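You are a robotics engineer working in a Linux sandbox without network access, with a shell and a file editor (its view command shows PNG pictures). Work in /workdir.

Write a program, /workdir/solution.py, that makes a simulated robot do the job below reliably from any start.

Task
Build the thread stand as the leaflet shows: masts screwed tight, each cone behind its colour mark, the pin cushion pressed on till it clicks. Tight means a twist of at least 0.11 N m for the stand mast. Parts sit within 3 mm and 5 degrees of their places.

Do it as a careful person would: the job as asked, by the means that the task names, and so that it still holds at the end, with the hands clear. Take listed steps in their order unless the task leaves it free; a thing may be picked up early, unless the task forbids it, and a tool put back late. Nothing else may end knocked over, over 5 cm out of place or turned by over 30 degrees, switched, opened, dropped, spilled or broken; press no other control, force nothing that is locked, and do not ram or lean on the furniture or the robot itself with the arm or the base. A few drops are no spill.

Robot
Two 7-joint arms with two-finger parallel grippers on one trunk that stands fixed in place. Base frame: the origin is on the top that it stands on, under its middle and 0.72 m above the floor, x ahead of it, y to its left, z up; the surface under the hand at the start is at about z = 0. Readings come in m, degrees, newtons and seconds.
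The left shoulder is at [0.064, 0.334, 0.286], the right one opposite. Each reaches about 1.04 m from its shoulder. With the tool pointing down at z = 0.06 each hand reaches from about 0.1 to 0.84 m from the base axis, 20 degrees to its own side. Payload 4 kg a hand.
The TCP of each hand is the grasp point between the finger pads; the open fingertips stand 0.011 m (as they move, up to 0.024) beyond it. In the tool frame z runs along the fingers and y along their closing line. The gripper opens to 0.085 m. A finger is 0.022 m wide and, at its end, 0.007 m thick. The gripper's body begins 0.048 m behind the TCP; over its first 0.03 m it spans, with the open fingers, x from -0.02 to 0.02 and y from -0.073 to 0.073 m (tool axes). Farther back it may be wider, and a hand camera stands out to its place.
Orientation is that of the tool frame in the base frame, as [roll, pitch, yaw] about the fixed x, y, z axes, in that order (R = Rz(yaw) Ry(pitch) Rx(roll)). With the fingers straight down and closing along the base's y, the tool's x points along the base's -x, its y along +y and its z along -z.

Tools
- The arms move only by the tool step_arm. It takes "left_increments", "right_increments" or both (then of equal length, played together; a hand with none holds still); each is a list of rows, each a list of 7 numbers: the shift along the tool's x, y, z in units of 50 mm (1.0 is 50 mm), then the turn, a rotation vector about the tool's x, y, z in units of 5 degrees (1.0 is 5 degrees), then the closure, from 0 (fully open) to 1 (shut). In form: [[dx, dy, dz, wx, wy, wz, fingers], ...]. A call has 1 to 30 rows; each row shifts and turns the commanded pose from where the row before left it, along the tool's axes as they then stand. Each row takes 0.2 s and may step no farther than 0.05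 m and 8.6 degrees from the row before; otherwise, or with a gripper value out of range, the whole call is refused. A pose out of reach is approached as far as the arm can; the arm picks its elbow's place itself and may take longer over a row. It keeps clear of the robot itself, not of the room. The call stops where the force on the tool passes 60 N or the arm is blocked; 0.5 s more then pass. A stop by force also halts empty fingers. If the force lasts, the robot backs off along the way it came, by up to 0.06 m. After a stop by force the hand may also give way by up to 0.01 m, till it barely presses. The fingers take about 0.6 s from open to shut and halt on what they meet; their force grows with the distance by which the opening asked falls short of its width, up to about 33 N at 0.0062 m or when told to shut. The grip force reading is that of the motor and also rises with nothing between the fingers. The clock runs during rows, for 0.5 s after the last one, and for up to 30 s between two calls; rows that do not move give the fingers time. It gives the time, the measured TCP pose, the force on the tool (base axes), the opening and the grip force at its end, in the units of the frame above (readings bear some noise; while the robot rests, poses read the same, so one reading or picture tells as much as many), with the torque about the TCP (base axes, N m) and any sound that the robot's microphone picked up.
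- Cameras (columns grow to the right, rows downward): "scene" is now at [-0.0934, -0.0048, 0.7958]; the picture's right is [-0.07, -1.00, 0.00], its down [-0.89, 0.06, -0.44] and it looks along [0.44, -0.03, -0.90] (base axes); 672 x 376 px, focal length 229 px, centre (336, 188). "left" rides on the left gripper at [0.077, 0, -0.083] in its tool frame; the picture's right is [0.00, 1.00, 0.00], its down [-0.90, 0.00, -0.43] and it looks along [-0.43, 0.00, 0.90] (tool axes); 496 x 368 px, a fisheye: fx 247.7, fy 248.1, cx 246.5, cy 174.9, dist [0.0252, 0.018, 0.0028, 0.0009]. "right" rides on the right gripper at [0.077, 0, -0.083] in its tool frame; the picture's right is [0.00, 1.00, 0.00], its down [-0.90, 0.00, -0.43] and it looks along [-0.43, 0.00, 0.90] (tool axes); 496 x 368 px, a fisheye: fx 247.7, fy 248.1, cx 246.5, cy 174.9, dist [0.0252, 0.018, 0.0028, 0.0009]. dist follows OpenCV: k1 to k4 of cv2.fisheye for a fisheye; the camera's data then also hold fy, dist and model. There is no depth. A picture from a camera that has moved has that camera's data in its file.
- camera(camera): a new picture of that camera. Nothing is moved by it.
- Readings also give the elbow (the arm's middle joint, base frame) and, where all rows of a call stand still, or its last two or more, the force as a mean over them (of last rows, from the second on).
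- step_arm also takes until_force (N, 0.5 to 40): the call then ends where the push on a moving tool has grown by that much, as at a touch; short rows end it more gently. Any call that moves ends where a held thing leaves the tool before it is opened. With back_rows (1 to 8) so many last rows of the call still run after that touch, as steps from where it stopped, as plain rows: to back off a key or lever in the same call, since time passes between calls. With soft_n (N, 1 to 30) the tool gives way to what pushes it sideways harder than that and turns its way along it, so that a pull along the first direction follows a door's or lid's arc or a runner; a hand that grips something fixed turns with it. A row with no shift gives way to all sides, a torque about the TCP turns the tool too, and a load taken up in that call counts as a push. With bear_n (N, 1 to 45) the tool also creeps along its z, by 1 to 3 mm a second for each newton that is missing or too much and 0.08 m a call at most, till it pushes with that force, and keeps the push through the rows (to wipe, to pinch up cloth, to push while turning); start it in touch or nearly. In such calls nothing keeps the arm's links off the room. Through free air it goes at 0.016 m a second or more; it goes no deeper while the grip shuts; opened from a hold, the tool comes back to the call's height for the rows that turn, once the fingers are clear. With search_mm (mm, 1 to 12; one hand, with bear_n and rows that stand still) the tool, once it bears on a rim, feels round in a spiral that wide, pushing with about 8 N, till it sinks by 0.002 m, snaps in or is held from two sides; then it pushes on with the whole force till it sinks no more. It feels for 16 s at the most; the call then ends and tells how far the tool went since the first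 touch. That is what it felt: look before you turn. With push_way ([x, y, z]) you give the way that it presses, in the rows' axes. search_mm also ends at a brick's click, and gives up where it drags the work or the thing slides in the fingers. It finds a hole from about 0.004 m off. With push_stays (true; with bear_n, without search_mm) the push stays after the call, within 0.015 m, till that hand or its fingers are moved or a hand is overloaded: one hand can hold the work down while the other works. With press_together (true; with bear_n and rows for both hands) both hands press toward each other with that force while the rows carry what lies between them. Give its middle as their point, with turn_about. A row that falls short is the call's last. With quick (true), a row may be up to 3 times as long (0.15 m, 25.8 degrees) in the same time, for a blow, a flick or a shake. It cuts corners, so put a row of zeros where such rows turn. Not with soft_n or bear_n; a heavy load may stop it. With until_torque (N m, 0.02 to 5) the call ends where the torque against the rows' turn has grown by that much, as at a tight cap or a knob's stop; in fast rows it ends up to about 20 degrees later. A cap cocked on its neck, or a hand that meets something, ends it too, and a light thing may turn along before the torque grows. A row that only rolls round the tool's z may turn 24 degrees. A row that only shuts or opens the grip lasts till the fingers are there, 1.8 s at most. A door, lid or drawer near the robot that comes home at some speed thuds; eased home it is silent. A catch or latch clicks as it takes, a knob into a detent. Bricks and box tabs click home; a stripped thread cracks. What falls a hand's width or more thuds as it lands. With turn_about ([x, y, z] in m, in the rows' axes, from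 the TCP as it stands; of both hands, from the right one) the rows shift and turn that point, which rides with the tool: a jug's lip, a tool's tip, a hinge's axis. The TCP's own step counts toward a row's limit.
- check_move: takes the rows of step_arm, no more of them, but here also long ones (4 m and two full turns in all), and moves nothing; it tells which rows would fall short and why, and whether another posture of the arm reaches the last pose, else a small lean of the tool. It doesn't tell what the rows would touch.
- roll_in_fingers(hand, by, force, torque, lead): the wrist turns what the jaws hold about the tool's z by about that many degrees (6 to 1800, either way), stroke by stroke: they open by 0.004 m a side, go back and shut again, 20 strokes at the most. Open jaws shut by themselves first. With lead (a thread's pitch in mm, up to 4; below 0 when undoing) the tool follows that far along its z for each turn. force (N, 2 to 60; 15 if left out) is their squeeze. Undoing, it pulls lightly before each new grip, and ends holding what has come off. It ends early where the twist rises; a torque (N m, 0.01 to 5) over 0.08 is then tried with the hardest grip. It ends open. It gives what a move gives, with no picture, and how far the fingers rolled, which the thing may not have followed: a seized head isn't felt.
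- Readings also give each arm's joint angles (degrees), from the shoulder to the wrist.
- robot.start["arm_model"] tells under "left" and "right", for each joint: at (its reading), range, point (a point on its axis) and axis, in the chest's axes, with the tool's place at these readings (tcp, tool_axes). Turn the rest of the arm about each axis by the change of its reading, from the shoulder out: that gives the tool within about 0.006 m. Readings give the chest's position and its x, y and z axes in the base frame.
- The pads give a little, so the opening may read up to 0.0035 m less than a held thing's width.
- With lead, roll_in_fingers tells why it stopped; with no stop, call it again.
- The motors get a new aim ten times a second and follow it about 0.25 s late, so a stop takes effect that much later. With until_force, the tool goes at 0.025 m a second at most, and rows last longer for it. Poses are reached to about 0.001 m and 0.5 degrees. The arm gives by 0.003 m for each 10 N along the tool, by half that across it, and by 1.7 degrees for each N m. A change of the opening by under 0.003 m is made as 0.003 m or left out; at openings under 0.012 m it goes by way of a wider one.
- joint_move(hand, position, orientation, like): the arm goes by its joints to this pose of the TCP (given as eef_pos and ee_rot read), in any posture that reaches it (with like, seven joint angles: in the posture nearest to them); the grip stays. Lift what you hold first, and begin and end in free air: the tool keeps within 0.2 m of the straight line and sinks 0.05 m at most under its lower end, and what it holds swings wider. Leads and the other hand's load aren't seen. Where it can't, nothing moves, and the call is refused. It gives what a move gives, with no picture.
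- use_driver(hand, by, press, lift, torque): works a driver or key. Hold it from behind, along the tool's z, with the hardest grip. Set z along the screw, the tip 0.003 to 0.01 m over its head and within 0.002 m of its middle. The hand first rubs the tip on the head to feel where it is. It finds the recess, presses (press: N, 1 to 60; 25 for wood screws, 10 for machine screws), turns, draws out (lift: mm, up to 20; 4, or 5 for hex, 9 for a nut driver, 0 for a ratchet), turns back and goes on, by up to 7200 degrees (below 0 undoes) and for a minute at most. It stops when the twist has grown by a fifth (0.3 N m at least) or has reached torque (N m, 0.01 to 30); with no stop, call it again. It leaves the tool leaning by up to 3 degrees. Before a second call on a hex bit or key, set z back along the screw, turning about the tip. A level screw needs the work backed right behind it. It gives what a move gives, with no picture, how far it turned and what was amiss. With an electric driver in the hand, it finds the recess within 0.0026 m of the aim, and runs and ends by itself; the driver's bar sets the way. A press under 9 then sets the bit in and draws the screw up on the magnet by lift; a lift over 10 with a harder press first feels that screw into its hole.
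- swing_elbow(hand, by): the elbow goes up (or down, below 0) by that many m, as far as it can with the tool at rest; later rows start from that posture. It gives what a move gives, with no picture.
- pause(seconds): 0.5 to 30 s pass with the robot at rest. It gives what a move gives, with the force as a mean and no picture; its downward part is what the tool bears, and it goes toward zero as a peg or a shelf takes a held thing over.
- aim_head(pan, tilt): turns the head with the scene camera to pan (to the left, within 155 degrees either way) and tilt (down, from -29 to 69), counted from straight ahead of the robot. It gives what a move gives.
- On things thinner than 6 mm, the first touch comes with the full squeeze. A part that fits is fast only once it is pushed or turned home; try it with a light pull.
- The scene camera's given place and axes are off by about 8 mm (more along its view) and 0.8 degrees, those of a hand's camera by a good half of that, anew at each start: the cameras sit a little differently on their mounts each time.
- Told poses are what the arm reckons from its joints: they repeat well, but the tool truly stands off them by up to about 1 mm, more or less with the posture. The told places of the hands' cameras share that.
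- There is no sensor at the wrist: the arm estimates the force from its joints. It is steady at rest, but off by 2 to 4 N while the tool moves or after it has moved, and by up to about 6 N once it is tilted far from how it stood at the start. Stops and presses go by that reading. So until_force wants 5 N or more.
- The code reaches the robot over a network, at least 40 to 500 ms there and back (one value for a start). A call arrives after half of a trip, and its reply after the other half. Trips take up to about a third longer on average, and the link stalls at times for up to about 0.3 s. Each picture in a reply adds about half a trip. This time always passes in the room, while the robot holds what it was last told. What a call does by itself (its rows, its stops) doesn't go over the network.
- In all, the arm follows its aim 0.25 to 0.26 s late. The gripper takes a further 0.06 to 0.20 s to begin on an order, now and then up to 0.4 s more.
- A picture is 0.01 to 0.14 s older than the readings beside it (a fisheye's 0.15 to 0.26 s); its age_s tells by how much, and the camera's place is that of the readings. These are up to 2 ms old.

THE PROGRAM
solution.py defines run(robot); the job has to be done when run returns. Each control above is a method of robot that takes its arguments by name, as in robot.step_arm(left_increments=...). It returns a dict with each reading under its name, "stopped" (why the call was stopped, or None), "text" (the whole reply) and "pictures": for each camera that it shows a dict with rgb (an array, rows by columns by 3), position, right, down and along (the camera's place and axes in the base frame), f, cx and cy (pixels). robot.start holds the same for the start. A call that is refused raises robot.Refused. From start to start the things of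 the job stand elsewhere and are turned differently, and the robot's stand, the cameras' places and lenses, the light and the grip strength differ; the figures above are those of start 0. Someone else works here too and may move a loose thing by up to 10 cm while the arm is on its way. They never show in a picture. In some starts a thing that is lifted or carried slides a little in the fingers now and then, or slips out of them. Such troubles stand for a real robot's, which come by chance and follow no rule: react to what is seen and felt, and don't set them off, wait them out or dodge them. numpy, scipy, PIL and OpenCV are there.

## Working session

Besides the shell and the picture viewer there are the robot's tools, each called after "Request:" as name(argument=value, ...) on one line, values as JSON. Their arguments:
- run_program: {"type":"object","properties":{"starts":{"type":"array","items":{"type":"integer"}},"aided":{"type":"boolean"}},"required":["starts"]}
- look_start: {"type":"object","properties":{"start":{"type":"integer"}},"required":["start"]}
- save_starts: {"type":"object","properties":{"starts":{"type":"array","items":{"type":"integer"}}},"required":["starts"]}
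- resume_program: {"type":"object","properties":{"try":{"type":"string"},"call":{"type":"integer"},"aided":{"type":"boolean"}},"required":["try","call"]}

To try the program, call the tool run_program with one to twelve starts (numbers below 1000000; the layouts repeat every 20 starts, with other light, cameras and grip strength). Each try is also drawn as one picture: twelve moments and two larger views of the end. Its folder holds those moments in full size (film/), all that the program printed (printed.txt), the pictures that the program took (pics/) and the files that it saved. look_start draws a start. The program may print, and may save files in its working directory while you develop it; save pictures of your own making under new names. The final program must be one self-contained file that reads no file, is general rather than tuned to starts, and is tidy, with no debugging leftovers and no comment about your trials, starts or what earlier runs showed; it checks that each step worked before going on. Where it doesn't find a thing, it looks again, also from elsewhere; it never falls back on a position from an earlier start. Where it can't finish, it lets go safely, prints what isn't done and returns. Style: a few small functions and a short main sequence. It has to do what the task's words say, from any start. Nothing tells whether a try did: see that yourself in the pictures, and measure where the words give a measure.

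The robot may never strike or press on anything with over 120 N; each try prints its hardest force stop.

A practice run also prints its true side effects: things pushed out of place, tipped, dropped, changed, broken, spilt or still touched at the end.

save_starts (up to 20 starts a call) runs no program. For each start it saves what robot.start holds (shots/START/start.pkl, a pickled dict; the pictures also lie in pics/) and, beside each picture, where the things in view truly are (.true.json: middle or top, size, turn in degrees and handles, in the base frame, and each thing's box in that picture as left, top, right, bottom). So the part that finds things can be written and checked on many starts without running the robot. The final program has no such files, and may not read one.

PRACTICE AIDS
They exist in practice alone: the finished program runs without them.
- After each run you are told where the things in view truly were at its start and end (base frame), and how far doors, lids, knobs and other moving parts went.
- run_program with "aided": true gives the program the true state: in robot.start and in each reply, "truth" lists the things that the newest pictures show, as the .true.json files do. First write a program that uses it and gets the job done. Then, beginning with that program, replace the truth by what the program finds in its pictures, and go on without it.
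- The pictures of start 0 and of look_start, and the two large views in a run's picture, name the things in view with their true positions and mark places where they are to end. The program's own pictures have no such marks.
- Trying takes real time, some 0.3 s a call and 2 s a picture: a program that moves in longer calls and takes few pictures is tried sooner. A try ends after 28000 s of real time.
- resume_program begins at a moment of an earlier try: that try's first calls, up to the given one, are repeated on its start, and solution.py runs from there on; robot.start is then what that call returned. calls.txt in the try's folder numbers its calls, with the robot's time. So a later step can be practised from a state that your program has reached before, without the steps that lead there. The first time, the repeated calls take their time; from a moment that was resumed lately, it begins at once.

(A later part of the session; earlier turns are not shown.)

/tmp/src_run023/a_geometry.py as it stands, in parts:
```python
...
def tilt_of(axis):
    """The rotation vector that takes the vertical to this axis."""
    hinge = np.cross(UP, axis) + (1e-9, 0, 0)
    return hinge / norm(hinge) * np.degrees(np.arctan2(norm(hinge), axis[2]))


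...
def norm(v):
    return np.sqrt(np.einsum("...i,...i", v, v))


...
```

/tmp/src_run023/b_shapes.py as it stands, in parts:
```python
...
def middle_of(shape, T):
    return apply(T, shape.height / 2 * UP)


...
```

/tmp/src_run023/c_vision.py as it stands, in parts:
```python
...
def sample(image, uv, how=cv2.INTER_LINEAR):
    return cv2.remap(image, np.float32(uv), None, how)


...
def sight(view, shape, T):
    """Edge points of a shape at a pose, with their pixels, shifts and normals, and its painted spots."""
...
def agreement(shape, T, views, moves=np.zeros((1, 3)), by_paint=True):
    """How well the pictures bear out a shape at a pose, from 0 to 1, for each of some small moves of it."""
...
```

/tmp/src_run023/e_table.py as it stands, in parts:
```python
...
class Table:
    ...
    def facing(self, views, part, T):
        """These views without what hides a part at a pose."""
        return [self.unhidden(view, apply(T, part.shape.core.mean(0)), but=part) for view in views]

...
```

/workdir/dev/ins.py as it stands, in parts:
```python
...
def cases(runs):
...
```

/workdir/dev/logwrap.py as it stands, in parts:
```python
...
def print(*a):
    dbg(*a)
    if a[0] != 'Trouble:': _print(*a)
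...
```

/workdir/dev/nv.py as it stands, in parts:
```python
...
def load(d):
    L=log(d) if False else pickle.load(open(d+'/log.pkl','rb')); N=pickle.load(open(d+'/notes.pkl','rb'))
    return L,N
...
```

```bash
cd /workdir/dev; export OMP_NUM_THREADS=1; cat > t27.py <<'E'
from ins import *
for d,n,t,p,views,tr in cases(sys.argv[1:]):
    e=None if tr is None else norm(middle_of(p.shape,n['T'])-tr['centre'])*1000
    vs=t.facing(views,p,n['T'])
    vis=np.mean([sample(v.open,sight(v,p.shape,n['T'])[1][None]).mean() for v in vs])
    print('%-7s'%p.name[-7:],'err %4s'%(e and round(e)),'tilt %3d'%round(norm(tilt_of(n['T'][:3,2]))),'paint %.2f edges %.2f vis %.2f'%(agreement(p.shape,n['T'],vs)[0],agreement(p.shape,n['T'],vs,by_paint=False)[0],vis),d,n['i'])
E
python3 t27.py $(ls ../runs | grep -E "^02[0-3]|^019") 2>&1 | sort -k1,1 -k9,9 | cut -c1-100
python3 - <<'E'
import json,glob
for s in range(20):
    f=glob.glob('/workdir/shots/%d/pics/*scene*.true.json'%s)[0]
    t=json.load(open(f)); t=t if isinstance(t,list) else t.get('things',t)
    print(s,[(x['name'][-7:],[round(v*1000) for v in x['centre']]) for x in t if any(k in x['name'] for k in('thimble','cushion'))])
E
```

```text
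 holder err    1 tilt  26 paint 0.36 edges 0.57 vis 1.00 020_start14 602
 holder err    1 tilt 116 paint 0.33 edges 0.57 vis 1.00 020_start14 322
 holder err    2 tilt   0 paint 0.39 edges 0.60 vis 1.00 020_start14 700
 holder err    1 tilt  20 paint 0.31 edges 0.61 vis 1.00 021_start15 475
 holder err    1 tilt 118 paint 0.35 edges 0.62 vis 1.00 020_start14 681
 holder err    2 tilt   0 paint 0.42 edges 0.66 vis 1.00 020_start14 344
 holder err    1 tilt   0 paint 0.31 edges 0.69 vis 1.00 023_start43 315
 holder err    1 tilt   0 paint 0.48 edges 0.72 vis 1.00 023_start53 326
 holder err    1 tilt   0 paint 0.47 edges 0.74 vis 1.00 023_start44 349
 holder err    1 tilt   0 paint 0.40 edges 0.75 vis 1.00 020_start14 518
 holder err    1 tilt   0 paint 0.41 edges 0.75 vis 1.00 020_start14 432
cushion err None tilt  90 paint 0.04 edges 0.10 vis 0.40 020_start14 1016
cushion err None tilt   0 paint 0.34 edges 0.50 vis 1.00 020_start14 1184
cushion err None tilt  15 paint 0.39 edges 0.56 vis 1.00 020_start14 954
cushion err None tilt   0 paint 0.42 edges 0.58 vis 1.00 020_start14 1095
cushion err None tilt  81 paint 0.48 edges 0.63 vis 1.00 023_start51 445
cushion err None tilt   0 paint 0.47 edges 0.71 vis 1.00 023_start50 567
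cushion err None tilt 153 paint 0.57 edges 0.74 vis 1.00 023_start51 422
cushion err None tilt   0 paint 0.59 edges 0.78 vis 1.00 023_start51 462
ed cone err    1 tilt   0 paint 0.41 edges 0.71 vis 1.00 021_start15 810
ed cone err    1 tilt   0 paint 0.46 edges 0.70 vis 1.00 021_start16 752
ed cone err    1 tilt   0 paint 0.51 edges 0.66 vis 0.97 023_start40 847
ed cone err    1 tilt  94 paint 0.38 edges 0.56 vis 1.00 021_start15 793
ed cone err    1 tilt  94 paint 0.40 edges 0.57 vis 0.99 021_start15 773
ed cone err    2 tilt  94 paint 0.35 edges 0.56 vis 1.00 021_start16 733
ide bar err    1 tilt   0 paint 0.24 edges 0.42 vis 0.94 021_start16 1086
ide bar err    1 tilt   0 paint 0.47 edges 0.73 vis 0.92 022_start19 585
ide bar err    1 tilt   0 paint 0.51 edges 0.74 vis 0.83 021_start16 1006
ide bar err    1 tilt   0 paint 0.51 edges 0.74 vis 0.84 021_start16 926
ide bar err    1 tilt   0 paint 0.51 edges 0.75 vis 0.83 021_start16 870
ide bar err    1 tilt   0 paint 0.55 edges 0.78 vis 0.94 022_start18 514
ide bar err    1 tilt   0 paint 0.65 edges 0.81 vis 0.94 021_start15 928
ide bar err    1 tilt   0 paint 0.71 edges 0.86 vis 0.99 022_start18 528
ide bar err    1 tilt   3 paint 0.46 edges 0.60 vis 0.90 023_start40 970
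ide bar err    2 tilt   0 paint 0.34 edges 0.63 vis 0.88 022_start19 667
ide bar err    5 tilt   0 paint 0.27 edges 0.46 vis 0.82 022_start19 1009
ide bar err    6 tilt   0 paint 0.15 edges 0.36 vis 0.93 022_start19 1101
ide bar err   11 tilt   0 paint 0.17 edges 0.34 vis 0.77 022_start19 994
ide bar err   16 tilt   0 paint 0.13 edges 0.29 vis 0.96 022_start19 915
ide bar err   18 tilt   0 paint 0.14 edges 0.31 vis 0.88 022_start19 652
ide bar err   23 tilt   0 paint 0.13 edges 0.33 vis 0.95 022_start19 755
ide bar err None tilt   0 paint 0.08 edges 0.24 vis 0.88 022_start19 834
ide bar err None tilt   0 paint 0.57 edges 0.86 vis 0.95 022_start19 1113
ide bar err None tilt   0 paint 0.61 edges 0.85 vis 0.95 022_start19 1128
mast    err None tilt  87 paint 0.26 edges 0.33 vis 1.00 021_start15 253
mast    err    1 tilt  92 paint 0.36 edges 0.42 vis 1.00 021_start16 245
mast    err    1 tilt  91 paint 0.44 edges 0.53 vis 1.00 021_start15 112
mast    err    1 tilt   0 paint 0.41 edges 0.54 vis 1.00 022_start18 122
mast    err    1 tilt   0 paint 0.45 edges 0.56 vis 1.00 021_start16 110
mast    err    1 tilt   0 paint 0.43 edges 0.57 vis 1.00 023_start44 124
spindle err None tilt  89 paint 0.14 edges 0.14 vis 0.82 020_start13 323
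spindle err None tilt  90 paint 0.16 edges 0.16 vis 0.91 020_start13 727
spindle err None tilt  90 paint 0.19 edges 0.19 vis 1.00 020_start13 259
spindle err None tilt  94 paint 0.20 edges 0.20 vis 1.00 020_start13 647
spindle err None tilt 113 paint 0.21 edges 0.21 vis 1.00 020_start13 404
spindle err None tilt  88 paint 0.22 edges 0.22 vis 0.92 020_start13 202
spindle err None tilt  90 paint 0.25 edges 0.25 vis 1.00 020_start13 194
spindle err None tilt  91 paint 0.25 edges 0.25 vis 1.00 020_start13 807
spindle err None tilt  95 paint 0.26 edges 0.26 vis 1.00 020_start13 591
spindle err    2 tilt  93 paint 0.28 edges 0.28 vis 1.00 023_start40 295
spindle err    3 tilt  90 paint 0.28 edges 0.28 vis 1.00 019_start9 249
spindle err    5 tilt  90 paint 0.28 edges 0.28 vis 1.00 019_start9 448
spindle err None tilt  90 paint 0.31 edges 0.31 vis 1.00 020_start13 535
spindle err None tilt  90 paint 0.32 edges 0.32 vis 0.70 020_start13 316
spindle err    1 tilt  90 paint 0.33 edges 0.33 vis 1.00 023_start40 370
spindle err    3 tilt  90 paint 0.33 edges 0.33 vis 1.00 019_start9 521
spindle err   44 tilt 119 paint 0.34 edges 0.34 vis 1.00 019_start12 580
spindle err    1 tilt  90 paint 0.38 edges 0.38 vis 0.73 019_start12 498
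spindle err    1 tilt  90 paint 0.39 edges 0.39 vis 0.73 019_start12 350
spindle err    2 tilt  90 paint 0.41 edges 0.41 vis 0.80 019_start12 412
spindle err    2 tilt  90 paint 0.45 edges 0.45 vis 1.00 019_start9 349
spindle err    3 tilt  89 paint 0.48 edges 0.48 vis 1.00 019_start12 256
spindle err    1 tilt   3 paint 0.49 edges 0.49 vis 0.68 020_start13 484
spindle err    2 tilt 180 paint 0.51 edges 0.51 vis 1.00 019_start9 614
spindle err    1 tilt   0 paint 0.53 edges 0.53 vis 1.00 023_start40 472
thimble err None tilt  92 paint 0.02 edges 0.04 vis 1.00 023_start50 373
thimble err None tilt   0 paint 0.20 edges 0.27 vis 0.66 023_start50 428
thimble err None tilt  92 paint 0.33 edges 0.38 vis 0.38 023_start50 355
thimble err    1 tilt  92 paint 0.42 edges 0.66 vis 1.00 023_start50 498
thimble err    0 tilt  92 paint 0.41 edges 0.67 vis 1.00 020_start14 847
thimble err    0 tilt  92 paint 0.39 edges 0.70 vis 0.87 020_start14 780
thimble err    1 tilt  89 paint 0.37 edges 0.70 vis 1.00 023_start50 521
thimble err    1 tilt   0 paint 0.26 edges 0.75 vis 1.00 023_start50 540
thimble err    1 tilt   0 paint 0.30 edges 0.79 vis 1.00 020_start14 869
thimble err    1 tilt   0 paint 0.35 edges 0.82 vis 1.00 023_start40 722
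thimble err    1 tilt   0 paint 0.29 edges 0.85 vis 1.00 022_start19 401
ue cone err    0 tilt   0 paint 0.47 edges 0.75 vis 1.00 021_start15 692
ue cone err    1 tilt   0 paint 0.34 edges 0.69 vis 1.00 021_start15 630
ue cone err    1 tilt  63 paint 0.38 edges 0.59 vis 0.97 021_start15 611
ue cone err    2 tilt  94 paint 0.29 edges 0.58 vis 1.00 021_start16 618
ue cone err    5 tilt  11 paint 0.23 edges 0.44 vis 1.00 021_start16 641
0 [('thimble', [225, -487, 20])]
1 [('thimble', [174, -417, 20])]
2 [('thimble', [320, -153, 20])]
3 [('thimble', [261, -417, 20])]
4 [('thimble', [170, -363, 20])]
5 [('thimble', [334, -261, 20])]
6 [('thimble', [201, -250, 20])]
7 [('thimble', [268, -395, 20])]
8 [('thimble', [204, -235, 20])]
9 [('thimble', [239, -374, 20])]
10 [('thimble', [373, -400, 9])]
11 [('thimble', [224, -224, 20])]
12 [('thimble', [348, -216, 20])]
13 [('thimble', [208, -335, 20])]
14 [('thimble', [327, -359, 20])]
15 [('thimble', [275, -346, 20])]
16 [('thimble', [158, -357, 20])]
17 [('thimble', [293, -355, 20])]
18 [('thimble', [283, -440, 20])]
19 [('thimble', [250, -328, 20])]
```

```bash
cd /workdir; for d in runs/023_* runs/022_* runs/021_* runs/017_*; do echo "$d $(grep -E '^   (stroke|screw)' $d/dev.txt | awk '/screw/{printf "\n   %s %s: ",$2,$3} /stroke/{if($2>1100) printf "%.2f ",$3}')"; done; grep -n "stroke" runs/023_start50/dev.txt | head -3; grep -B14 -A3 "stroke 1800" runs/023_start50/dev.txt | head -22 | cut -c1-250
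```

```text
runs/023_start40 
   right 120: 0.02 -0.06 0.09 0.24 0.18 0.14 
   left 60: 0.08 0.00 0.07 0.04 0.10 0.64 0.30 0.56 0.44 0.54 0.29 
runs/023_start43 
   right 120: -0.12 0.01 0.32 0.21 0.13 0.39 
   left 120: 0.09 0.06 0.18 0.27 0.08 0.22 
runs/023_start44 
   right 120: 0.04 -0.02 0.20 0.18 0.24 0.20 
   right 120: -0.05 0.03 0.05 0.20 0.27 0.22 
runs/023_start50 
   right 120: -0.02 -0.05 0.17 0.06 0.29 0.17 
   right 120: 0.05 -0.01 0.19 0.17 0.20 0.22 
runs/023_start51 
   right 120: 0.14 0.14 0.29 0.16 0.33 0.12 
   right 120: 0.08 0.02 0.21 0.27 0.29 0.29 
runs/023_start53 
   right 120: 0.00 -0.05 0.18 0.17 0.21 0.21 
   right 120: 0.06 -0.04 0.18 0.16 0.26 0.24 
runs/022_start18 
   right 120: 0.01 0.00 0.31 0.23 0.24 0.24 
   right 120: 0.00 -0.02 0.21 0.31 0.26 0.15 
runs/022_start19 
   right 120: 0.02 -0.01 0.12 0.17 0.25 0.24 
   right 120: -0.07 0.00 0.15 0.24 0.14 0.18 
runs/021_start15 
   left 120: -0.04 -0.04 0.48 0.38 0.28 0.33 
   right 120: 0.12 -0.17 0.28 0.21 0.07 0.15 
runs/021_start16 
   left 120: -0.08 -0.06 0.29 0.18 0.05 0.27 
   right 120: 0.03 -0.03 0.12 0.20 0.22 0.18 
runs/017_start1 
   left 90: -0.04 -0.08 0.15 0.14 0.36 0.30 0.30 
   right 120: 0.07 -0.08 0.15 0.40 0.34 0.40 
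runs/017_start2 
   right 120: -0.03 -0.16 0.56 0.49 0.35 0.43 
   right 120: -0.09 0.06 0.46 0.41 0.40 0.19 
runs/017_start20 
   right 120: -0.07 0.03 0.11 0.31 0.27 0.24 
   left 60: 0.03 -0.03 0.05 -0.12 -0.08 0.07 0.28 0.28 0.33 0.33 0.39 
runs/017_start3 
   right 120: -0.05 0.16 0.17 0.24 0.38 0.13 
   left 120: -0.01 -0.03 0.08 0.11 0.08 0.22 
runs/017_start5 
   right 120: -0.06 0.04 0.19 0.38 0.41 0.28 
   right 120: 0.07 0.04 0.36 0.35 0.20 0.18 
runs/017_start6 
   right 120: 0.01 0.03 0.38 0.34 0.38 0.44 
105:   stroke 120 0.07
109:   stroke 240 -0.03
113:   stroke 360 0.04
   #103 step_arm right t=301.5 [0.1739, 0.1099, 0.1402] [-179.9, 0.0, 19.7] F[-3.4, -1.3, 1.1] T[0.29, 0.06, 0.03] o=0.0215 g=25.8 j=[69, 31, -9, 99, 6, 51, -61] {'right_increments': 22}   (11.2s)
   #104 step_arm right t=302.8 [0.1747, 0.1099, 0.1411] [-179.9, 0.0, 19.7] F[-0.4, -0.4, 0.9] T[0.08, 0.13, -0.14] o=0.0303 g=0.0 j=[69, 31, -9, 99, 6, 51, -61] {'right_increments': 1}   (1.8s)
   stroke 1440 0.17
   #105 step_arm right t=307.0 [0.1744, 0.1098, 0.1408] [180.0, 0.5, 139.3] F[-0.7, -0.6, 1.5] T[0.14, 0.11, 0.02] o=0.0303 g=0.0 j=[50, 37, -40, 98, 29, 56, 38] {'right_increments': 17}   (3.8s)
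   #106 step_arm right t=312.1 [0.1732, 0.1096, 0.1396] [-179.8, 0.2, 19.5] F[-2.7, -0.2, 1.8] T[0.29, 0.0, 0.07] o=0.0218 g=25.9 j=[69, 31, -9, 99, 6, 50, -61] {'right_increments': 22}   (8.6s)
   #107 step_arm right t=313.3 [0.1741, 0.1097, 0.141] [-179.9, -0.1, 19.4] F[-1.3, -0.6, 2.4] T[0.41, -0.09, 0.01] o=0.0303 g=0.0 j=[69, 30, -9, 99, 6, 51, -61] {'right_increments': 1}   (1.6s)
   stroke 1560 0.06
   #108 step_arm right t=317.6 [0.1746, 0.1096, 0.141] [179.8, -0.2, 139.3] F[-0.7, 0.4, 1.5] T[0.0, -0.1, 0.05] o=0.0303 g=0.1 j=[48, 37, -42, 98, 29, 56, 38] {'right_increments': 18}   (3.8s)
   #109 step_arm right t=322.7 [0.1744, 0.11, 0.1396] [-179.9, -0.3, 19.9] F[0.2, 2.5, 1.2] T[-0.1, -0.16, 0.22] o=0.0218 g=25.7 j=[69, 31, -9, 99, 6, 50, -61] {'right_increments': 22}   (8.4s)
   #110 step_arm right t=323.8 [0.1741, 0.1097, 0.1408] [179.7, -0.1, 19.3] F[0.2, -0.3, 0.2] T[0.09, 0.03, -0.07] o=0.0303 g=0.1 j=[69, 31, -9, 99, 6, 51, -62] {'right_increments': 1}   (1.6s)
   stroke 1680 0.29
   #111 step_arm right t=327.9 [0.1741, 0.1098, 0.1407] [-179.8, -0.2, 139.6] F[-0.5, -1.0, 2.3] T[0.34, 0.14, -0.09] o=0.0303 g=0.0 j=[49, 37, -41, 98, 28, 56, 39] {'right_increments': 17}   (4.0s)
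   #112 step_arm right t=333.0 [0.1746, 0.1099, 0.1396] [-179.8, -0.1, 19.9] F[-1.3, 1.2, 1.8] T[0.27, -0.12, 0.23] o=0.0218 g=25.6 j=[69, 31, -9, 99, 6, 50, -61] {'right_increments': 22}   (7.6s)
   #113 step_arm right t=334.3 [0.1746, 0.1089, 0.1407] [-179.8, -0.1, 19.4] F[-1.4, -1.2, 0.3] T[0.17, 0.04, 0.06] o=0.0303 g=0.1 j=[69, 30, -9, 99, 6, 50, -61] {'right_increments': 1}   (1.6s)
   stroke 1800 0.17
   #114 step_arm right t=335.4 [0.1746, 0.1089, 0.1405] [-179.8, -0.1, 19.4] F[-1.6, -1.1, 0.4] T[0.16, 0.02, 0.07] o=0.0403 g=0.1 j=[69, 30, -9, 99, 6, 50, -61] {'right_increments': 1}   (0.9s)
   #115 step_arm right t=337.7 [0.1741, 0.1094, 0.2018] [-179.8, -0.1, 19.4] F[-1.2, -0.2, 0.0] T[0.04, 0.14, -0.14] o=0.0403 g=0.1 j=[69, 26, -9, 94, 5, 60, -60] {'right_increments': 8}   (1.8s)
   #116 camera right  (0.8s)
--
   #171 step_arm right t=500.3 [0.4095, 0.0666, 0.1404] [-179.9, 0.1, -9.8] F[0.0, 2.6, 1.7] T[0.12, -0.15, 0.1] o=0.0215 g=26.1 j=[52, 38, 7, 84, -5, 58, -54] {'right_increments': 22}   (10.7s)
   #172 step_arm right t=501.6 [0.4095, 0.0657, 0.1414] [-179.9, 0.1, -10.4] F[-1.7, 0.5, 1.2] T[0.09, -0.14, -0.09] o=0.0303 g=0.1 j=[52, 38, 7, 84, -5, 58, -54] {'right_increments': 1}   (2.1s)
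   stroke 1440 0.19
```

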